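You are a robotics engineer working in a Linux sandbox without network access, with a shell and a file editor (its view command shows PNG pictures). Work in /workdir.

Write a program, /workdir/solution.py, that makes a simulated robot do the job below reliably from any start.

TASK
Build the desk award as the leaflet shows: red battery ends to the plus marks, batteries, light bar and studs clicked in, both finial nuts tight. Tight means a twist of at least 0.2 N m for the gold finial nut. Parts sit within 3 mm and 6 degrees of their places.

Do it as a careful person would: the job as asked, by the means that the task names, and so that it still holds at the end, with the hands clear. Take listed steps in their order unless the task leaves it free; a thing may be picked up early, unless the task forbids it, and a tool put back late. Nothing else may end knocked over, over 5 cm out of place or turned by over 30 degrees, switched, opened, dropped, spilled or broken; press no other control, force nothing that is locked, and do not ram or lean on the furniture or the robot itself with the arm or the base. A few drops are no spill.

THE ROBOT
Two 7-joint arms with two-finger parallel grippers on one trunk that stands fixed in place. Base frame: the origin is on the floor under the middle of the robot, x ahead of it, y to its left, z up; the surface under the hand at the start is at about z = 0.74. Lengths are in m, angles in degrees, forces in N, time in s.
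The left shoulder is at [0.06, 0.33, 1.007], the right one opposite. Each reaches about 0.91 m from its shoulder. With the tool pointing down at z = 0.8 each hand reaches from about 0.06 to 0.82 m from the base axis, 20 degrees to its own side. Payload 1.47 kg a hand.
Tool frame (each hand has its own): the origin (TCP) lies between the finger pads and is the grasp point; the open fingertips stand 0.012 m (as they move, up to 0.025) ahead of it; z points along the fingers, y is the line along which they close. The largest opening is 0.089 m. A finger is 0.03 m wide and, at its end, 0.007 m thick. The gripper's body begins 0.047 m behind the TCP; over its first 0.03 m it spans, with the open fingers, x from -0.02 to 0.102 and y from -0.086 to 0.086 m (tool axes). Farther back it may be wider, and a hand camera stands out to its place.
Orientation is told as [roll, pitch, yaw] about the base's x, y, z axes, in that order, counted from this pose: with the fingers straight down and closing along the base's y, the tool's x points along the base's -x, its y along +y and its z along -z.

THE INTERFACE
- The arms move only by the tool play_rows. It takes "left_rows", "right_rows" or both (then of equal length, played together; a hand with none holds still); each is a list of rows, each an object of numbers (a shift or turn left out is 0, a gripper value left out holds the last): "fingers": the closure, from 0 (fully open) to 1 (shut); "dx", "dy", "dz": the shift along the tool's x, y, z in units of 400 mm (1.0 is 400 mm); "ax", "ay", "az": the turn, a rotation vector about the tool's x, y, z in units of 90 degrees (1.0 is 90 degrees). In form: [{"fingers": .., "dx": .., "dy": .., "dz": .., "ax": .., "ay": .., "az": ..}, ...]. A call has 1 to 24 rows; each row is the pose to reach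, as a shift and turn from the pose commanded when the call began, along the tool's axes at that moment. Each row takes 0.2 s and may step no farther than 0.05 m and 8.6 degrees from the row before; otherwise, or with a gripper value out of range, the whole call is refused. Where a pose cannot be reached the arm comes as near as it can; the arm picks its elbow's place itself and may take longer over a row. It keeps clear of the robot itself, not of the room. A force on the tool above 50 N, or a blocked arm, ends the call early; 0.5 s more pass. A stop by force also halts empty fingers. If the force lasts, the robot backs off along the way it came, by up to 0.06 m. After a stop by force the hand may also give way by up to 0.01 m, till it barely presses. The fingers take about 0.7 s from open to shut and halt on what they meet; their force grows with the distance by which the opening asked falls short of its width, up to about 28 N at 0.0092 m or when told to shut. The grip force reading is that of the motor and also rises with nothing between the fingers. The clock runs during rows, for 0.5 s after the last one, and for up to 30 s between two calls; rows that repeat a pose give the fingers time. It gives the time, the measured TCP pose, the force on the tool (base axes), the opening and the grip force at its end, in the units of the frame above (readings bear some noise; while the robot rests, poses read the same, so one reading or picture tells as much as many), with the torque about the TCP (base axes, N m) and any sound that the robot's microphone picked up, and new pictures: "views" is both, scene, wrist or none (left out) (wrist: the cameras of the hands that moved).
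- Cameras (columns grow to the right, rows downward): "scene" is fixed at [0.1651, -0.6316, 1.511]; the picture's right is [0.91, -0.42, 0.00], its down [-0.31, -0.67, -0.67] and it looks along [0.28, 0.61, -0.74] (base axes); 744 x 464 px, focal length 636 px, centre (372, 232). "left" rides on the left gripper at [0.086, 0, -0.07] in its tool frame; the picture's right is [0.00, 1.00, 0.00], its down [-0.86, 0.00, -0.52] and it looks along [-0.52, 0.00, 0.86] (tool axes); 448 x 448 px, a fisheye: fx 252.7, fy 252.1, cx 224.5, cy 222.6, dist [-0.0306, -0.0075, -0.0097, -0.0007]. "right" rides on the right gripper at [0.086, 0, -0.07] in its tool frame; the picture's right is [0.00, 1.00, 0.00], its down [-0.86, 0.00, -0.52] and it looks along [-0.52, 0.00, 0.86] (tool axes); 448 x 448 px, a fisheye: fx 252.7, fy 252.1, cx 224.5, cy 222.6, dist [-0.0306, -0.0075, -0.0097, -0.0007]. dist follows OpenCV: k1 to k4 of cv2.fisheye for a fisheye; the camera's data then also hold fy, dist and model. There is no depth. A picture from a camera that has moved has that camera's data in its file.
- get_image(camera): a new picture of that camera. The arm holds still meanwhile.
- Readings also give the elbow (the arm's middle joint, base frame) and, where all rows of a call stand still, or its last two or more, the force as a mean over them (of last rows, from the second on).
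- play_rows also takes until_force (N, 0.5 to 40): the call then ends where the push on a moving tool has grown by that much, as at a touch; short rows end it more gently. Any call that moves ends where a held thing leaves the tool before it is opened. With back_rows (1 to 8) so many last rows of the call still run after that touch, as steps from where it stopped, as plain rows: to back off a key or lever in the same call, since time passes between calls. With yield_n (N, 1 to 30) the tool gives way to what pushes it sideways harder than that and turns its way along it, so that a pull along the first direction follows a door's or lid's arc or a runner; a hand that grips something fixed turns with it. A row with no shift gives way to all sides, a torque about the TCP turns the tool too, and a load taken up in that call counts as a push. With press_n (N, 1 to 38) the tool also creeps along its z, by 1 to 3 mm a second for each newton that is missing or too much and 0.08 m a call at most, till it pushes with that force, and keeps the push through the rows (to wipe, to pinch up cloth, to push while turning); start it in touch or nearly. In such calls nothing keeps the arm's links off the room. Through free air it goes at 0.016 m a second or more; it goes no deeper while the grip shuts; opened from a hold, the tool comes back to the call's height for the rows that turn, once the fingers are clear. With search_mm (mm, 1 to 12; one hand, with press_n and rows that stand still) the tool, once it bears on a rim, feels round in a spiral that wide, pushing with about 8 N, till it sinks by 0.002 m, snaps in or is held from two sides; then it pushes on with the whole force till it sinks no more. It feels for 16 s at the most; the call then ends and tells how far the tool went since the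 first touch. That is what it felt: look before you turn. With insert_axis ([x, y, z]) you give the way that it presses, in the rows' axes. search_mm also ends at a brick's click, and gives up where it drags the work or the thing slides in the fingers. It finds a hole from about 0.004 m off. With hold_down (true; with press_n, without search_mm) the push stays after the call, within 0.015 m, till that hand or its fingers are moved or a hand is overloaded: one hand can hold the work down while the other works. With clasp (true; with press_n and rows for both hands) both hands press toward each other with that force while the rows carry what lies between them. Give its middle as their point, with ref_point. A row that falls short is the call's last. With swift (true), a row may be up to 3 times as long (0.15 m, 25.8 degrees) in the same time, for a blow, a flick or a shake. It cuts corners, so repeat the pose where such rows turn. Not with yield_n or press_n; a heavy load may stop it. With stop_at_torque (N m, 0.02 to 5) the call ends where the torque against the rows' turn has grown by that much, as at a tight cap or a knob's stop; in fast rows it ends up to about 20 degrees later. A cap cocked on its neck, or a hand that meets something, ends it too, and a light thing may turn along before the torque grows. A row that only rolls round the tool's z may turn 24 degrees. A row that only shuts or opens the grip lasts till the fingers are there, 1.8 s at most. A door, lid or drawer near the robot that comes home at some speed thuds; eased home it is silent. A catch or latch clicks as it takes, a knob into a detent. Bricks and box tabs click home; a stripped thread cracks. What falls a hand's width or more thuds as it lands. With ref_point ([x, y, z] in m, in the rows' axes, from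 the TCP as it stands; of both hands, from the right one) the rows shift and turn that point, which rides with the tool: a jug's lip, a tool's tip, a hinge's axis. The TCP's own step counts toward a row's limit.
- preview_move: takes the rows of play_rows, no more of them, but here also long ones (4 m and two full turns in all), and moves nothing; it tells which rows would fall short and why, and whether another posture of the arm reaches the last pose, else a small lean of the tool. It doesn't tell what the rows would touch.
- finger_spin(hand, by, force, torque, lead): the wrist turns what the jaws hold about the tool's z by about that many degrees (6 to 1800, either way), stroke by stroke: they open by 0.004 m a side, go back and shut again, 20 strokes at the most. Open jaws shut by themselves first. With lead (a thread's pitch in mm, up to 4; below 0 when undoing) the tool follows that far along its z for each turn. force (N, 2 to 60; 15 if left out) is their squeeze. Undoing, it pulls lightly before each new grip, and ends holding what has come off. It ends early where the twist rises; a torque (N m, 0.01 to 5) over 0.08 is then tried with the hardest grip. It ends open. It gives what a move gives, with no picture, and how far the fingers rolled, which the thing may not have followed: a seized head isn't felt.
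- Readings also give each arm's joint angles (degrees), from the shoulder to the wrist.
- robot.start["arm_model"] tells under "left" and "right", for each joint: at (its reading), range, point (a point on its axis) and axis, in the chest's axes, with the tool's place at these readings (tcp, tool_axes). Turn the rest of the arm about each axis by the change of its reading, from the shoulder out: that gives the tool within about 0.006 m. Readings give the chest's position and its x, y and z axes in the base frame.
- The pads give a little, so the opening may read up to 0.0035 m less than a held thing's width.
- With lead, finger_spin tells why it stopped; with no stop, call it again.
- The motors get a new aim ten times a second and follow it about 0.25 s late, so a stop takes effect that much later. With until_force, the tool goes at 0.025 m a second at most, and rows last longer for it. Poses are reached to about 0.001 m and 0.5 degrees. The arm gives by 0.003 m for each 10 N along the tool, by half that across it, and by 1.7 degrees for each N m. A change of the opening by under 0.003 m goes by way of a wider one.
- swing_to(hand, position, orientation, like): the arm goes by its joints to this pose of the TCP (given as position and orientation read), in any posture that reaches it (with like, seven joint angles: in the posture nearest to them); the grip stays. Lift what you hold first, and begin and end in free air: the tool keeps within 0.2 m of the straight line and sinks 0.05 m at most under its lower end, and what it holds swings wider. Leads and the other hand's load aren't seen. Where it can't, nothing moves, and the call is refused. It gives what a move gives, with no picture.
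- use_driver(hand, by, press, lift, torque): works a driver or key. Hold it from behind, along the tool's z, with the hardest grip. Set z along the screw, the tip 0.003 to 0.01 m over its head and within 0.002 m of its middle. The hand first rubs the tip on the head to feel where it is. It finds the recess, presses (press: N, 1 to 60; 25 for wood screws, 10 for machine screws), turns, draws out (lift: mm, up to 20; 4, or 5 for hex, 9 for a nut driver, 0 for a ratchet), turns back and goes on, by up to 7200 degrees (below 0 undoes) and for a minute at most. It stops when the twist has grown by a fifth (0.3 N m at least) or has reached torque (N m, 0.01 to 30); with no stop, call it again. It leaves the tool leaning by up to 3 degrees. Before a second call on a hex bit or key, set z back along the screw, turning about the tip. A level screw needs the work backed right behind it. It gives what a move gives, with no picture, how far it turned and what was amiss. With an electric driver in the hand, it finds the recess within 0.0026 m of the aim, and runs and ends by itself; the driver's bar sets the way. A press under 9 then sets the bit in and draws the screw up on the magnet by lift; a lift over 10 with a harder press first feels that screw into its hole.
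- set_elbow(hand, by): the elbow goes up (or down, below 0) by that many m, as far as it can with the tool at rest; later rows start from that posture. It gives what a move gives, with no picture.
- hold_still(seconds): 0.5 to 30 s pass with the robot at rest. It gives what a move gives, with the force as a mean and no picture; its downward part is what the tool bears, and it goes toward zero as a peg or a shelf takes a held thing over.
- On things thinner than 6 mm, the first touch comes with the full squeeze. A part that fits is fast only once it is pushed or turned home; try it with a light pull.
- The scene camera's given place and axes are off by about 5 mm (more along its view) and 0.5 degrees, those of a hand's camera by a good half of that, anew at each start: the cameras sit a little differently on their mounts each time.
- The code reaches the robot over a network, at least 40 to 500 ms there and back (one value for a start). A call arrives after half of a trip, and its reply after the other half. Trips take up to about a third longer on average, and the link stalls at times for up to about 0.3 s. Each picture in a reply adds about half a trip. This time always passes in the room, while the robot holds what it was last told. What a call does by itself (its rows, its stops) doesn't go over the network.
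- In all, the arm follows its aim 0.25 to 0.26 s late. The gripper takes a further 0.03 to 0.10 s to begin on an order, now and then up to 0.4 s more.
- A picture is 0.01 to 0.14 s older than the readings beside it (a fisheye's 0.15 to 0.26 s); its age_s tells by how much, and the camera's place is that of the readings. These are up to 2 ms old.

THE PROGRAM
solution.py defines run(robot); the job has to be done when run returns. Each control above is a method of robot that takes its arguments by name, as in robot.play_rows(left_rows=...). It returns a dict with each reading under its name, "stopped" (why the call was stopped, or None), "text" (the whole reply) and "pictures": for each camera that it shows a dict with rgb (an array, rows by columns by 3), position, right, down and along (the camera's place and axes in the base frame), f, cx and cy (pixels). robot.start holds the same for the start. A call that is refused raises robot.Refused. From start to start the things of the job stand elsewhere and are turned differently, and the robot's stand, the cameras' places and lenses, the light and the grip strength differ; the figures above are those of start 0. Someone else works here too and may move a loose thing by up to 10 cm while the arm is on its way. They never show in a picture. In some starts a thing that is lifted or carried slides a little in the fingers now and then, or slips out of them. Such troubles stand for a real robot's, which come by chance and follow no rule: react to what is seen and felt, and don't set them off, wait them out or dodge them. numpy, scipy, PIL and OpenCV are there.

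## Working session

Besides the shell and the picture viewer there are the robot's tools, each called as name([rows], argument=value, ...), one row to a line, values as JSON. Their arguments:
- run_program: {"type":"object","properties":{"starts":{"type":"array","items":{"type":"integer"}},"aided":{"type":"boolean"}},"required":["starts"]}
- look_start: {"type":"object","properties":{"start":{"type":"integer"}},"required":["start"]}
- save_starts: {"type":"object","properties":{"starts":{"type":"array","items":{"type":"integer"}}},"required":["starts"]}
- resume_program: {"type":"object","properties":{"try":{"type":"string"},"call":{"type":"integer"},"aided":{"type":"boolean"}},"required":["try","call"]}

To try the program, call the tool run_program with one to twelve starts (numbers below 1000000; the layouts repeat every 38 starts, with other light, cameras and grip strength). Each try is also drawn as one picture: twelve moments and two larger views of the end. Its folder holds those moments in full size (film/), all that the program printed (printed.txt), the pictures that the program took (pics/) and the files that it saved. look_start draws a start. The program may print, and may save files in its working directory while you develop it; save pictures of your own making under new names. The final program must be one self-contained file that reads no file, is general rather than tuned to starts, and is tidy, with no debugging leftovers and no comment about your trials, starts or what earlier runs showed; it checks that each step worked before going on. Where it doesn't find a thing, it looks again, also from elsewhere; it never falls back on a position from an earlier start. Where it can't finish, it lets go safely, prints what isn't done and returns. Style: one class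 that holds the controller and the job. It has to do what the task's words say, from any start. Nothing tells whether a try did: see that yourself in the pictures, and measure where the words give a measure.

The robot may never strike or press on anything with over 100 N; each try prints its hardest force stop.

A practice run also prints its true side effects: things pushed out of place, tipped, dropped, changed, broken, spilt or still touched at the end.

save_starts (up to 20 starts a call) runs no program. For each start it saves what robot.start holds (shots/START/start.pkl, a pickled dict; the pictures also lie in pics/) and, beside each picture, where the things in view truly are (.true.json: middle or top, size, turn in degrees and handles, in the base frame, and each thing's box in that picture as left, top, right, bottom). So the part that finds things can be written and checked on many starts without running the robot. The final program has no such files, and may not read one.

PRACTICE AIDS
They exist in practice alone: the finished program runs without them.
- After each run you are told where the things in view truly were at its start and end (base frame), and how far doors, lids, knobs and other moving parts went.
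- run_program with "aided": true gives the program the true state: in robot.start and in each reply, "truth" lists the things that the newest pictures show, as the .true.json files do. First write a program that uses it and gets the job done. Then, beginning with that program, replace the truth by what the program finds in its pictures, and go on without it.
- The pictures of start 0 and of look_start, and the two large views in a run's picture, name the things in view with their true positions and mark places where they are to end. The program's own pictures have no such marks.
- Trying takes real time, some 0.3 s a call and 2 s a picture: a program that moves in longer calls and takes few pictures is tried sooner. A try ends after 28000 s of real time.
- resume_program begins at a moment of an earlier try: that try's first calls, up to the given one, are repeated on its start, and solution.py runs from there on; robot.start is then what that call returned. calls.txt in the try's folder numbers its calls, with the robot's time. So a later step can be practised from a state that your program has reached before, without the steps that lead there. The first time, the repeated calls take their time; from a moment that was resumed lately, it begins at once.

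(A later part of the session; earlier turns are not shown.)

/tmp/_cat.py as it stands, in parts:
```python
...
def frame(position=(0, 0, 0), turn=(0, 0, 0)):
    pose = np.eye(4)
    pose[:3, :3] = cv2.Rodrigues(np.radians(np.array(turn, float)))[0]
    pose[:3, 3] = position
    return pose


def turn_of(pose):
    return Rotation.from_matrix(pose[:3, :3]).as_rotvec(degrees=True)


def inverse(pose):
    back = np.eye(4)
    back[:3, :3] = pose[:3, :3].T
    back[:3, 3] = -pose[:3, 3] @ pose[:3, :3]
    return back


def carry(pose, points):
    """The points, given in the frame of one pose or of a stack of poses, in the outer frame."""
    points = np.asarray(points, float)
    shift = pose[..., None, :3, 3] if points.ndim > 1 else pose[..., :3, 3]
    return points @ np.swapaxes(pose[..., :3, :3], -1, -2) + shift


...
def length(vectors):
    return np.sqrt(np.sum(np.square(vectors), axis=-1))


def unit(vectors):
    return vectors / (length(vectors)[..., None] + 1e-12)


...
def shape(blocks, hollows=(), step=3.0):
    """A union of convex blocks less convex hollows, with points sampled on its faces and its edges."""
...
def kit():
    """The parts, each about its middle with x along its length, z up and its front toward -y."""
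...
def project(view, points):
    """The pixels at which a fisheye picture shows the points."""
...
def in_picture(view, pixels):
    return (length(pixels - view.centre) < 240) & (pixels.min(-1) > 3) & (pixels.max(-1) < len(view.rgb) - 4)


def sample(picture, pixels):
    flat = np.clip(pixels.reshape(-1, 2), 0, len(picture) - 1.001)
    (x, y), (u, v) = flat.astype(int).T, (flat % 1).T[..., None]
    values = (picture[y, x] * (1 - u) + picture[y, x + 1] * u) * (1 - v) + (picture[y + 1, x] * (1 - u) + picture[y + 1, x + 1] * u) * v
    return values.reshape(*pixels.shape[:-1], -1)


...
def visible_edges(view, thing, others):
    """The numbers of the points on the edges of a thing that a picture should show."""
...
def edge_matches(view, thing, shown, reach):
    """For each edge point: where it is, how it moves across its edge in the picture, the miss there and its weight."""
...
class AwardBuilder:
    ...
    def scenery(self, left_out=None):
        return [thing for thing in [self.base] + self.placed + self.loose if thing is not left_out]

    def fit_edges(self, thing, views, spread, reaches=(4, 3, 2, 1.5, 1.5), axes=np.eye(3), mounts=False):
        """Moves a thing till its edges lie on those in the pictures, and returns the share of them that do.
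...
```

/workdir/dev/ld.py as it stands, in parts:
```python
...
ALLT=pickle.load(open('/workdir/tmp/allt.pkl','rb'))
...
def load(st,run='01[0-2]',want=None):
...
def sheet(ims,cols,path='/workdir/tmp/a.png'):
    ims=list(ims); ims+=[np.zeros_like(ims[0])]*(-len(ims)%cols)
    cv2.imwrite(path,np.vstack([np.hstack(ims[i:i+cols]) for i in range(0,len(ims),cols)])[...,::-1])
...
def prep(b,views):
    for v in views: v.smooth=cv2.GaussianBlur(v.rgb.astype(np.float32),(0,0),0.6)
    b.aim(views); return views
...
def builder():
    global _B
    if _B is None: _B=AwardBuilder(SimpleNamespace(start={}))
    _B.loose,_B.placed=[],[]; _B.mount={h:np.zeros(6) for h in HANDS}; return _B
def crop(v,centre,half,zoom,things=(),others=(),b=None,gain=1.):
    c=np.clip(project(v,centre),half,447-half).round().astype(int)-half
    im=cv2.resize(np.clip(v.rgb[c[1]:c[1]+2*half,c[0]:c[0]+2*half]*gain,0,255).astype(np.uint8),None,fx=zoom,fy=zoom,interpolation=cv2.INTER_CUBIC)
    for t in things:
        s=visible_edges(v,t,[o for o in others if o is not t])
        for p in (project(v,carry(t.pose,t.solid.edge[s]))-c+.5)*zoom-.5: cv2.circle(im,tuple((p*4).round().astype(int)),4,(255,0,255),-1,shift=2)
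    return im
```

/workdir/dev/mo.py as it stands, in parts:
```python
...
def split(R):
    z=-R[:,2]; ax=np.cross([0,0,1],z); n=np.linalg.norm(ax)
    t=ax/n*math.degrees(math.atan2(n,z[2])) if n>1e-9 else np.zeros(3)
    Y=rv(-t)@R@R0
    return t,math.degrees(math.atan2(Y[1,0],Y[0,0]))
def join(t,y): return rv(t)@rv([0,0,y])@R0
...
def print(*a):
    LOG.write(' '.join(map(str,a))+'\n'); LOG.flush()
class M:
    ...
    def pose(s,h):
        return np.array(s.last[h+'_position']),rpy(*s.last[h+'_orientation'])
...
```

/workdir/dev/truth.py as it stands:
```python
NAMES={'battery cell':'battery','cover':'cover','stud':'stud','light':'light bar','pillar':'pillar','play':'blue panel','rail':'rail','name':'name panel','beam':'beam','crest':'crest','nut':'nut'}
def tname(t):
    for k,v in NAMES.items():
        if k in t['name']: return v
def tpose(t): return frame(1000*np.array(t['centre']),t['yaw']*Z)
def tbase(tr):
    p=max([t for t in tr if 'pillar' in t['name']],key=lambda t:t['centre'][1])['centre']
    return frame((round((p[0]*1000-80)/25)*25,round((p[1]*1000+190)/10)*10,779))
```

```bash
cd /workdir && cat >> dev/ld.py <<'E'
CAL=pickle.load(open('/workdir/tmp/cal.pkl','rb')) if os.path.exists('/workdir/tmp/cal.pkl') else {}
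def world(st,want=None):
    """builder with calibrated mounts and true things (index = allt index, light bar last), and the views"""
    b=builder(); V=load(st,want=want); b.base.pose,b.mount=CAL[st][0].copy(),dict(CAL[st][1]); prep(b,V)
    tr=list(ALLT[st%38]); lb=[t for v in V for t in v.truth or [] if 'light bar' in t['name']]
    for t in tr+lb[:1]:
        n=tname(t); p=SimpleNamespace(name=n,solid=b.kit[n].solid,pose=tpose(t),t=t); b.loose.append(p)
        if t['tilt']>80: p.pose=p.pose@frame(turn=90*X)
    return b,V
def closeup(V,i,p):
    return [v for v in V if v.tag=='close %d'%i]
E
cat > /tmp/v.py <<'E'
exec(open('/workdir/dev/ld.py').read())
ims=[];seen={}
for st in (40,47,62,57):
    b,V=world(st)
    if st==40: print([(p.name,p.t['size']) for p in b.loose if p.name not in seen and not seen.update({p.name:1})])
    for name in ('battery','stud','nut'):
        i,p=[(i,p) for i,p in enumerate(b.loose) if p.name==name and p.t['tilt']==0 and closeup(V,i,p)][0]
        for v in closeup(V,i,p):
            ims.append(crop(v,p.pose[:3,3],48 if name=='battery' else 32,6 if name=='battery' else 9,[p] if st in(47,57) else [])[::2,::2])
sheet(ims,6)
E
timeout 100 python /tmp/v.py
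```

```text
[('cover', [0.216, 0.056, 0.023]), ('pillar', [0.026, 0.026, 0.12]), ('blue panel', [0.135, 0.008, 0.07]), ('rail', [0.135, 0.016, 0.013]), ('name panel', [0.135, 0.006, 0.021]), ('beam', [0.196, 0.03, 0.014]), ('crest', [0.051, 0.01, 0.063]), ('battery', [0.05, 0.014, 0.014]), ('stud', [0.024, 0.024, 0.011]), ('nut', [0.027, 0.027, 0.028])]
```

View /workdir/tmp/a.png

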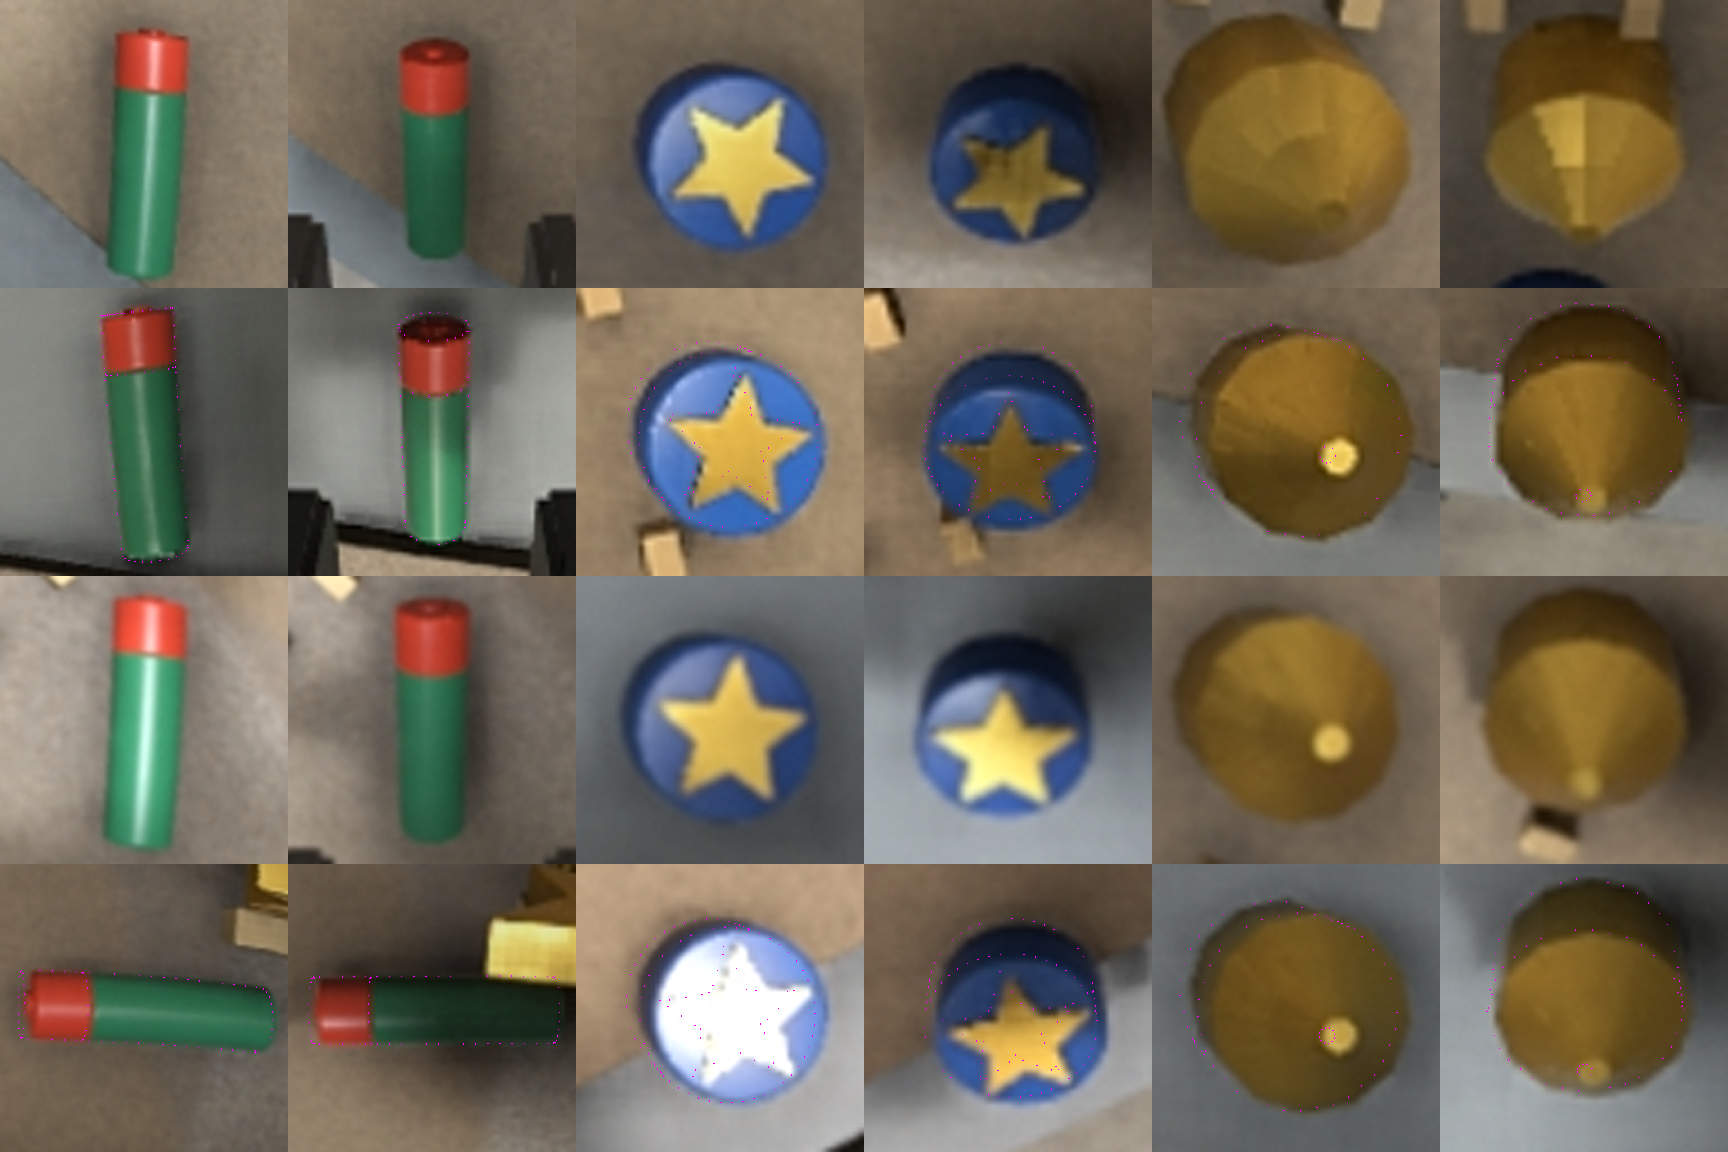

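```bash
cd /workdir && cat > /tmp/v.py <<'E'
exec(open('/workdir/dev/ld.py').read())
ims=[]
for st,names in ((40,('cover','blue panel','name panel','rail')),(47,('beam','crest','pillar','name panel'))):
    b,V=world(st)
    for name in names:
        c=[(i,p) for i,p in enumerate(b.loose) if p.name==name and closeup(V,i,p)]
        if not c: print('no',st,name); continue
        i,p=c[0]
        for v in closeup(V,i,p):
            h=56 if name in('crest','pillar') else 112
            ims.append(crop(v,p.pose[:3,3]+(40*Z if name=='pillar' else 0),h,448//(2*h),[p],gain=1.2))
sheet(ims,4)
E
timeout 100 python /tmp/v.py
```

```text
no 40 blue panel
no 47 beam
```

View /workdir/tmp/a.png

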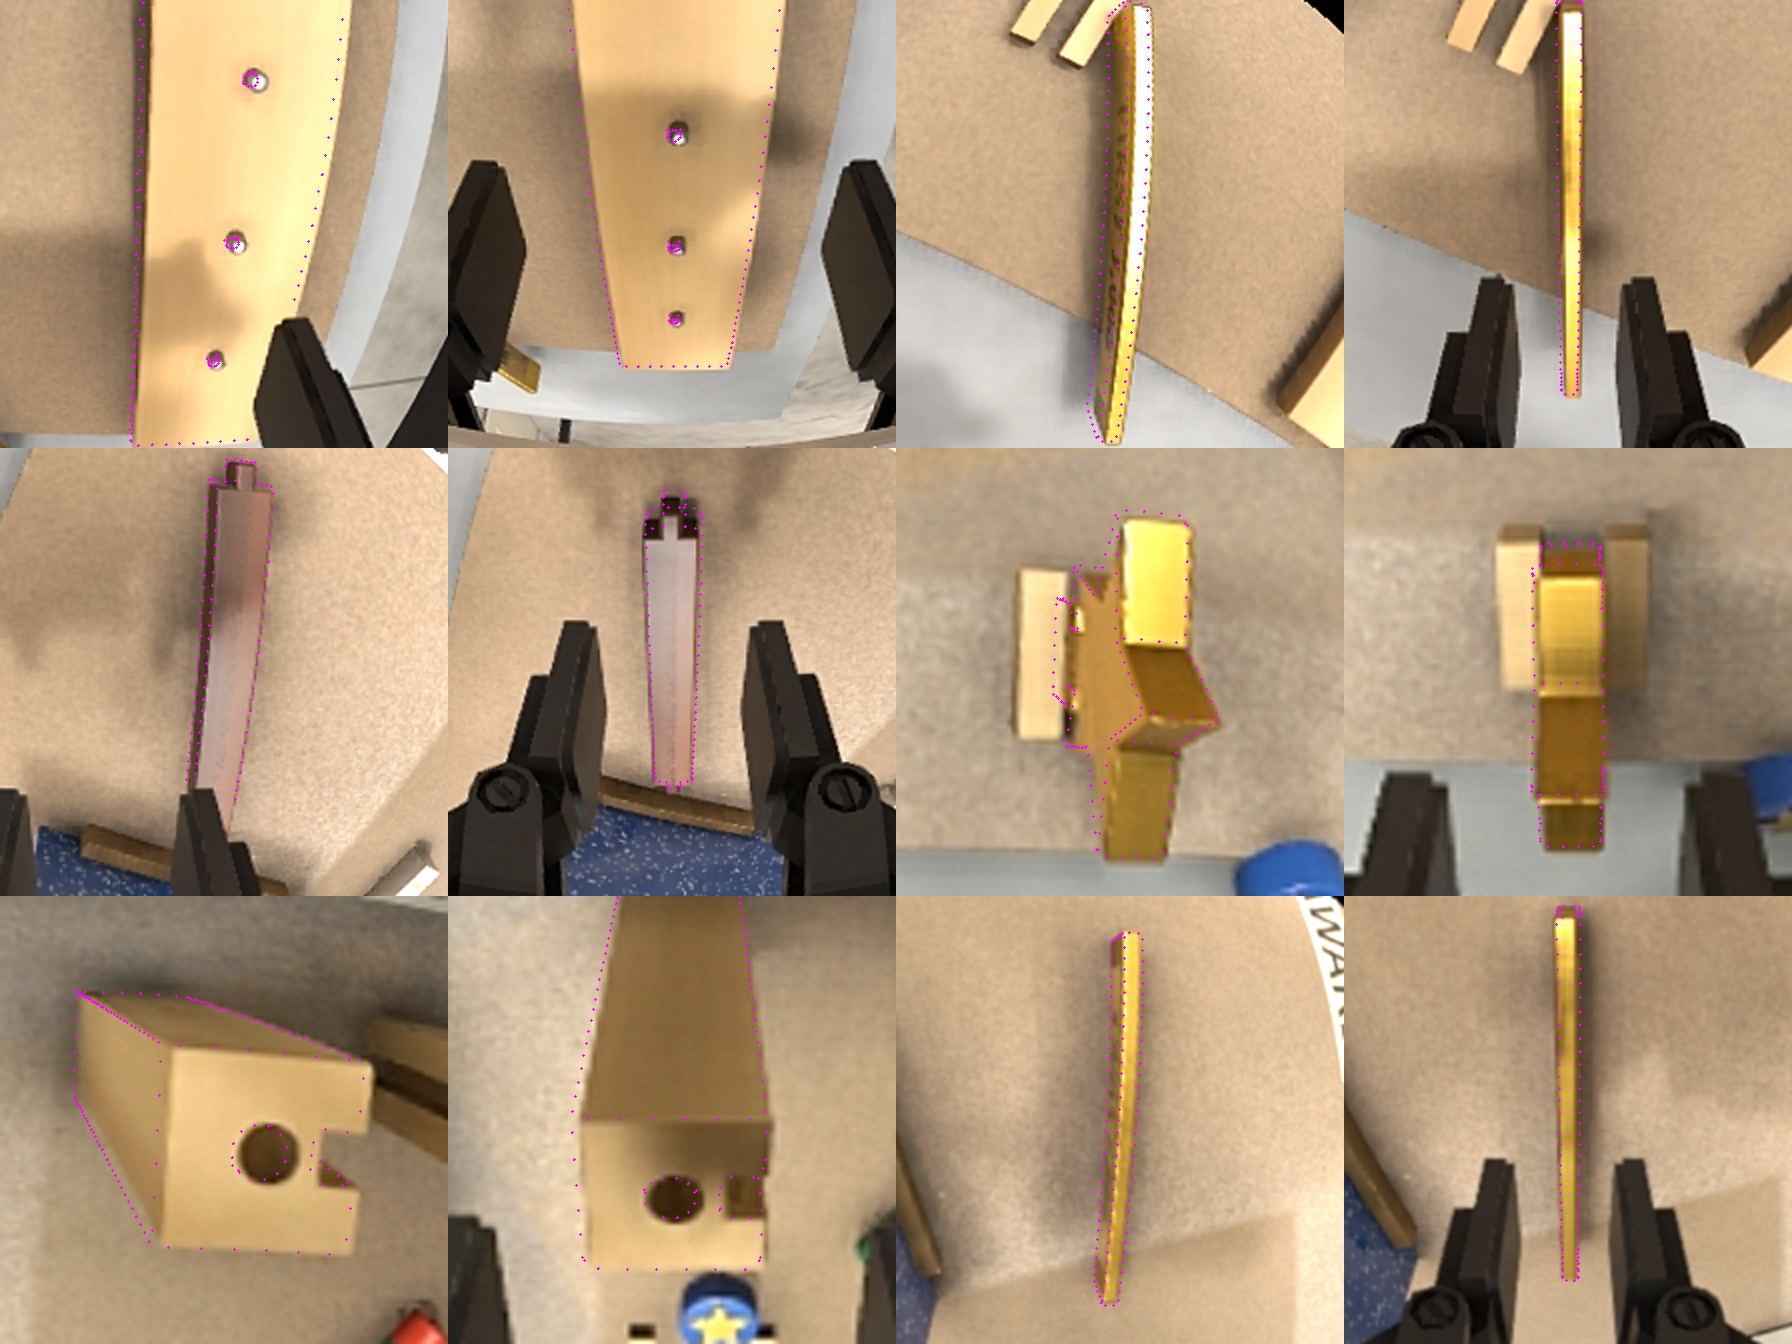

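```bash
cd /workdir && cat > dev/t_dim.py <<'E'
exec(open('/workdir/dev/ld.py').read())
names=sys.argv[1].split(','); acc={}; offs={}; tex={}
FACES={'stud':[((0,0,5.5),X,Y,30,30,8)],'light bar':[((0,0,8),X,Y,120,24,6),((0,-7.5,0),X,Z,120,24,6)],'name panel':[((0,-3,0),X,Z,145,28,5),((0,3,0),-X,Z,145,28,5)],
 'blue panel':[((0,-4,0),X,Z,145,80,4),((0,4,0),-X,Z,145,80,4)],'crest':[((0,-5,0),X,Z,70,70,5),((0,5,0),-X,Z,70,70,5)],'beam':[((0,0,7),X,Y,210,40,4)],'cover':[((0,-28,0),X,Z,230,30,4),((108,0,0),Y,Z,70,30,6)],'base':[((-20,0,-16),-Y,X,230,70,5)]}
for st in range(38,76,int(sys.argv[2]) if len(sys.argv)>2 else 1):
    b,V=world(st)
    for i,p in enumerate(b.loose+[b.base]):
        if p.name not in names: continue
        if p.name!='base':
            if p.t['tilt']>0 or st in (54,55,56,59,61,68): continue
            U=[v for v in V if length(v.pose[:3,3]-p.pose[:3,3])<(260 if p.name not in('light bar','blue panel') else 400)]
            if not U: continue
            t=p.pose.copy(); b.fit_edges(p,U,(1.5,1.5,.5,.2,.2,2),(3,2,1.5,1.5,1.2))
            offs.setdefault(p.name,[]).append([*(inverse(t)@p.pose)[:3,3],*turn_of(inverse(t)@p.pose)])
        else: U=[v for v in V if length(v.pose[:3,3]-p.pose[:3,3])<300]
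        A,B,N=acc.setdefault(p.name,(np.zeros((len(p.solid.edge),3,3)),np.zeros((len(p.solid.edge),3)),np.zeros(len(p.solid.edge))))
        for v in U:
            s=visible_edges(v,p,b.scenery(p))
            if len(s)<4: continue
            _,g,m,w=edge_matches(v,p,s,3); g=g@p.pose[:3,:3]
            A[s]+=w[:,None,None]*g[:,:,None]*g[:,None]; B[s]+=(w*m)[:,None]*g; N[s]+=w
            for k,(o,u,vv,W,H,z) in enumerate(FACES.get(p.name,[])):
                e=unit(carry(inverse(p.pose),v.pose[:3,3])-o)@np.cross(u,vv)
                if e<.25: continue
                G=np.array(o)+np.arange(-W/2,W/2,1/z)[None,:,None]*u+np.arange(H/2,-H/2,-1/z)[:,None,None]*vv
                px=project(v,carry(p.pose,G)); ok=in_picture(v,px)&(px[...,1]<250)
                T=tex.setdefault((p.name,k),np.zeros((*ok.shape,4))); T+=np.dstack([sample(v.rgb.astype(np.float32),px),np.ones(ok.shape)])*ok[...,None]*e**2
for n in names:
    so=(b.kit[n] if n!='base' else b.base).solid; A,B,N=acc[n]
    if n in offs: o=np.array(offs[n]); print('==',n,len(o),'off',np.median(o,0).round(2),'sd',o.std(0).round(2))
    groups={}
    for j,(e,t) in enumerate(zip(so.edge,so.tangent)):
        ax=np.abs(t).argmax()
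        if n in('battery','stud','nut'):
            a=0 if n=='battery' else 2; r=e.copy(); r[a]=0; E=np.stack([unit(r),np.eye(3)[a]],1)
            key=('side',round(length(r)/4)*4) if so.rounded[j] else ('ring',round(length(r)),round(e[a],1))
        elif abs(t[ax])>.999 and not so.rounded[j]: key=('xyz'[ax],*np.delete(e,ax).round(1).tolist()); E=np.delete(np.eye(3),ax,1)
        else: continue
        G=groups.setdefault(key,[np.eye(2)*3,np.zeros(2),0]); G[0]+=E.T@A[j]@E; G[1]+=E.T@B[j]; G[2]+=N[j]
    print('; '.join('%s %s'%(' '.join(map(str,k)),np.linalg.solve(G[0],G[1]).round(1)) for k,G in sorted(groups.items(),key=str) if G[2]>40 and np.abs(np.linalg.solve(G[0],G[1])).max()>(.35 if n not in('battery','stud','nut') else 0)))
if tex:
    can=np.zeros((1500,1400,3),np.uint8); x=y=h=0
    for k,T in tex.items():
        im=(T[...,:3]/(T[...,3:]+1e-6)*1.15).clip(0,255)
        if x+im.shape[1]>1400: x,y,h=0,y+h+6,0
        can[y:y+im.shape[0],x:x+im.shape[1]]=im; x+=im.shape[1]+6; h=max(h,im.shape[0]); print(k,end=' ')
    cv2.imwrite('/workdir/tmp/a.png',can[:y+h,:,::-1])
E
timeout 550 python dev/t_dim.py "battery,stud,nut,cover,light bar,pillar,blue panel,rail,name panel,beam,crest,base" 2
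```

```text
== battery 42 off [-0.23 -0.15  0.41 -0.    0.   -0.09] sd [0.66 0.77 0.27 0.   0.02 0.43]
ring 7 -25.0 [-0.2  0.2]; ring 7 13.0 [-0.1 -0. ]; ring 7 25.0 [-0.4 -0.8]; side 8 [0. 0.]
== stud 43 off [-0.22 -0.18  1.27 -0.    0.    0.21] sd [0.69 0.66 0.5  0.01 0.01 0.33]
ring 10 4.8 [0. 0.]; ring 12 -5.5 [-0.2 -0.3]; ring 12 4.5 [-0.2  0.3]; ring 4 4.8 [0.8 0. ]; ring 5 5.5 [0.7 0.8]; ring 7 5.5 [0.8 0.7]; ring 9 5.5 [0.8 0.3]; side 12 [-0.3  0. ]
== nut 29 off [-0.   -0.05  0.89 -0.   -0.    0.  ] sd [0.71 0.71 0.34 0.02 0.01 0.22]
ring 1 14.0 [ 0.8 -0. ]; ring 13 -14.0 [ 0.  -0.1]; ring 13 1.0 [-0.   0.5]; side 0 [0.2 0.1]; side 12 [-0.1  0.1]; side 4 [0.1 0.1]; side 8 [-0. -0.]
== cover 13 off [-0.04 -0.15  0.23  0.02 -0.01  0.06] sd [0.69 0.98 0.28 0.04 0.09 0.24]
x -23.0 -11.5 [0.7 1.2]; x -28.0 -6.5 [0.8 0.3]; x -28.0 5.5 [0.4 0.1]; x 23.0 -11.5 [-0.3  0.7]; x 28.0 -6.5 [-0.7  0.5]; y -108.0 -6.5 [-0.1  1.4]; y 108.0 -6.5 [-0.2 -0.7]; z -108.0 -28.0 [0.3 0.5]; z 108.0 -28.0 [-0.1  0.8]; z 108.0 28.0 [ 0.3 -0.6]
== light bar 5 off [-0.14  0.57  0.26  0.01 -0.01 -0.09] sd [0.56 0.58 0.13 0.04 0.04 0.13]
x -2.5 8.0 [-0.6  0.6]; x -7.5 -8.0 [ 0.4 -0.9]; x 2.5 8.0 [0.7 0.2]; x 7.5 -8.0 [-1.2 -1.6]; z -54.0 -7.5 [0.3 0.5]; z -54.0 7.5 [ 0.5 -0.4]; z 54.0 -7.5 [-0.6  0.6]; z 54.0 7.5 [-0.2 -0.9]
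== pillar 32 off [-0.35 -0.09  0.29 -0.06  0.04 -0.04] sd [0.82 0.48 0.23 0.09 0.06 0.54]
x -13.0 -60.0 [0.4 0.5]; x -3.6 -60.0 [0.2 0.8]; x 13.0 -60.0 [-0.2  0.4]; y -13.0 -60.0 [ 0.7 -0.1]; y 13.0 -60.0 [-0.   0.7]; z -13.0 -13.0 [0.4 0.3]; z -13.0 13.0 [ 0.5 -0.1]; z 7.0 -3.6 [-1.2 -0.8]
== blue panel 16 off [-0.05  0.09  0.07  0.09 -0.   -0.04] sd [0.43 0.47 0.32 0.05 0.02 0.1 ]
x -2.0 -35.0 [ 0.9 -1.4]; x -4.0 -20.0 [ 0.6 -1.8]; x -4.0 20.0 [0.5 1. ]; x 4.0 -35.0 [-1.2 -0.5]; x 4.0 35.0 [-0.5 -0.1]; y -38.0 19.0 [0.1 0.8]; y -6.0 0.0 [-0.5  1.2]; y -67.5 35.0 [ 0.7 -0.3]; y 15.0 -20.0 [-0.3 -0.6]; y 24.0 20.0 [-0.2  0.9]; y 34.0 -20.0 [-0.9 -0. ]; y 34.0 20.0 [0.3 0.9]; y 5.0 20.0 [-0.1  1. ]; y 67.5 -35.0 [-0.5  1.1]; z -67.5 4.0 [ 0.5 -1.2]; z 34.0 -4.0 [0.2 0.4]; z 67.5 -2.0 [-0.4  0.6]; z 67.5 4.0 [-0.3 -0.8]
== rail 16 off [-0.39 -0.16  0.19 -0.   -0.    0.11] sd [0.55 0.65 0.29 0.01 0.03 0.3 ]
x -3.0 -6.5 [0.3 0.5]; x -8.0 -6.5 [0. 1.]; x 3.0 -6.5 [-0.1  1.4]; x 8.0 -6.5 [-0.1  1.5]; y -61.0 6.5 [0.7 0.3]; y -67.5 -6.5 [0.1 1. ]; y 61.0 6.5 [-0.7  0.2]; y 67.5 -6.5 [-0.1  0.9]; z -61.0 -8.0 [0.4 0.1]; z -67.5 3.0 [-0.  -0.4]; z 61.0 -8.0 [-0.7  0.3]; z 61.0 8.0 [-0.6 -0. ]; z 67.5 -3.0 [-0.2  0.4]
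== name panel 15 off [ 0.    0.04  0.02 -0.01 -0.01 -0.17] sd [0.48 0.46 0.28 0.02 0.01 0.26]
x -3.0 -10.5 [0.3 0.5]; x -3.0 10.5 [ 0.5 -0.2]; x 3.0 -10.5 [-0.1  1. ]; y -67.5 10.5 [0.9 0.3]; y 67.5 10.5 [-0.4  0.2]; z 67.5 -3.0 [-0.4  0.2]
== beam 16 off [-0.1  -0.11  0.51  0.01 -0.   -0.05] sd [0.7  0.45 0.3  0.04 0.07 0.17]
x -15.0 -7.0 [0.2 0.7]; x -5.7 -3.0 [-0.1 -1.3]; x -5.7 7.0 [-0.  -0.4]; x 5.7 -3.0 [ 0.3 -0.6]; y -10.0 -3.0 [-0.6  0.5]; y -10.0 7.0 [-0.5 -0.1]; y 10.0 -3.0 [0.6 0.6]; y 10.0 7.0 [ 0.6 -0.1]; y 98.0 -7.0 [-0.4 -0.3]; z -10.0 -5.7 [-0.5 -0.4]; z 10.0 -5.7 [ 0.8 -0.4]
== crest 16 off [-0.05  0.03  0.71  0.01  0.01  0.2 ] sd [0.8  0.41 0.25 0.05 0.03 0.55]
x -5.0 -17.0 [-0.1 -0.4]; x -5.0 -31.5 [0.1 1.2]; x 5.0 -17.0 [-0.3 -0.8]; x 5.0 -31.5 [-0.7 -2.1]; y -11.9 0.6 [-0.1  0.8]; y -15.9 -17.3 [0.  0.8]; y -25.7 12.8 [0.6 0.2]; y -7.3 14.6 [-0.   0.7]; y -9.0 -17.0 [ 0.1 -1. ]; y -9.0 -31.5 [-0.3  1. ]; y 0.0 31.5 [ 0.1 -0.4]; y 25.7 12.8 [-0.3  0.4]; y 7.3 14.6 [0.3 0.6]; y 9.0 -17.0 [ 0.1 -1.3]; y 9.0 -31.5 [0.2 0.4]
x -100.0 -16.5 [0.5 0.8]; x -115.0 -30.0 [0.4 0.2]; x -115.0 0.0 [0.1 0.5]; x -55.5 0.0 [0.6 0.3]; x -89.0 -5.0 [-0.3  0.6]; x 115.0 -30.0 [-0.4  1.1]; x 115.0 0.0 [-0.2  0.6]; x 55.5 0.0 [-0.6  0.2]; x 61.0 -5.0 [-0.1  0.4]; x 85.0 -16.5 [ 0.1 -0.4]; x 89.0 -5.0 [ 0.3 -0.4]; y -2.0 -16.5 [-0.4  0.2]; y -50.0 -16.5 [-0.3 -2.2]; y -50.0 0.0 [-0.   0.6]; y -60.0 -30.0 [0.4 0.6]; y -60.0 0.0 [0.3 0.4]; y 17.0 0.0 [-0.1  0.7]; y 22.8 0.0 [-0.2  0.8]; y 39.2 -6.0 [0.2 1. ]; y 45.0 -5.0 [0.7 0.5]; y 60.0 -30.0 [-1.1 -0.8]; y 60.0 0.0 [-0.2  0.7]; z -2.0 -100.0 [ 1.  -0.6]; z -2.0 100.0 [ 0.9 -0.3]; z -50.0 -100.0 [-0.9 -0.9]; z -50.0 100.0 [-0.9  1. ]; z 22.8 -55.5 [0.2 0.6]; z 22.8 55.5 [ 0.1 -0.6]; z 39.2 -55.5 [ 0.4 -0.1]; z 39.2 55.5 [0.7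 0.4]; z 45.0 -61.0 [-0.1 -0.4]; z 45.0 61.0 [-1.1  0.1]; z 60.0 115.0 [-0.4  0.2]
('cover', 0) ('blue panel', 0) ('name panel', 0) ('beam', 0) ('crest', 1) ('stud', 0) ('light bar', 0) ('light bar', 1) Traceback (most recent call last):
  File "/workdir/dev/t_dim.py", line 46, in <module>
    can[y:y+im.shape[0],x:x+im.shape[1]]=im; x+=im.shape[1]+6; h=max(h,im.shape[0]); print(k,end=' ')
    ~~~^^^^^^^^^^^^^^^^^^^^^^^^^^^^^^^^^
ValueError: could not broadcast input array from shape (350,1150,3) into shape (296,1150,3)
```

View /workdir/tmp/a.png

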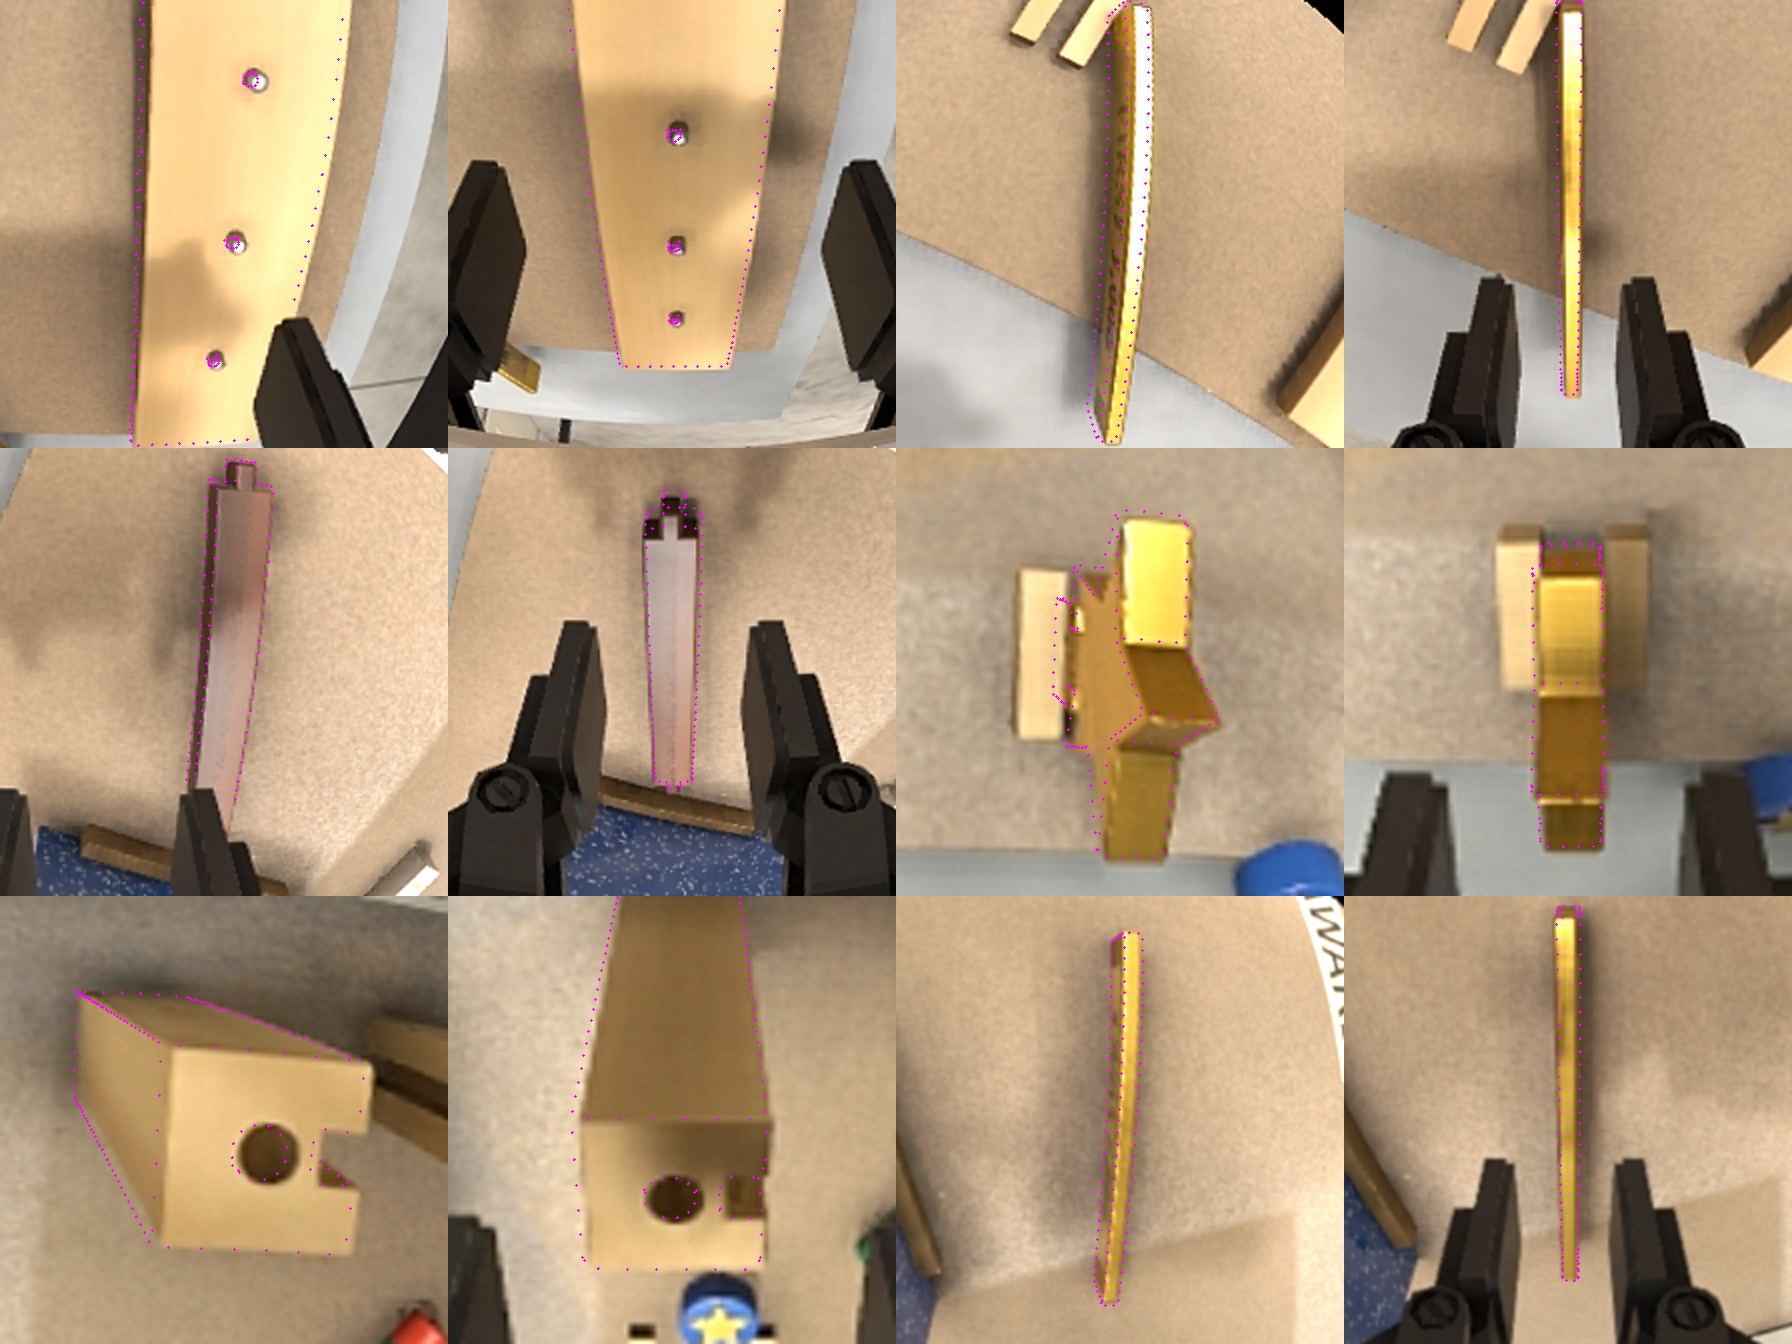

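```bash
cd /workdir && sed -i 's/np.zeros((1500,1400,3)/np.zeros((2500,1400,3)/' dev/t_dim.py && timeout 550 python dev/t_dim.py "stud,light bar,blue panel,name panel,crest,base" 1 | tail -1
```

```text
('blue panel', 0) ('name panel', 0) ('crest', 1) ('stud', 0) ('light bar', 0) ('light bar', 1) ('base', 0) ('name panel', 1) ('crest', 0) ('blue panel', 1) 
```

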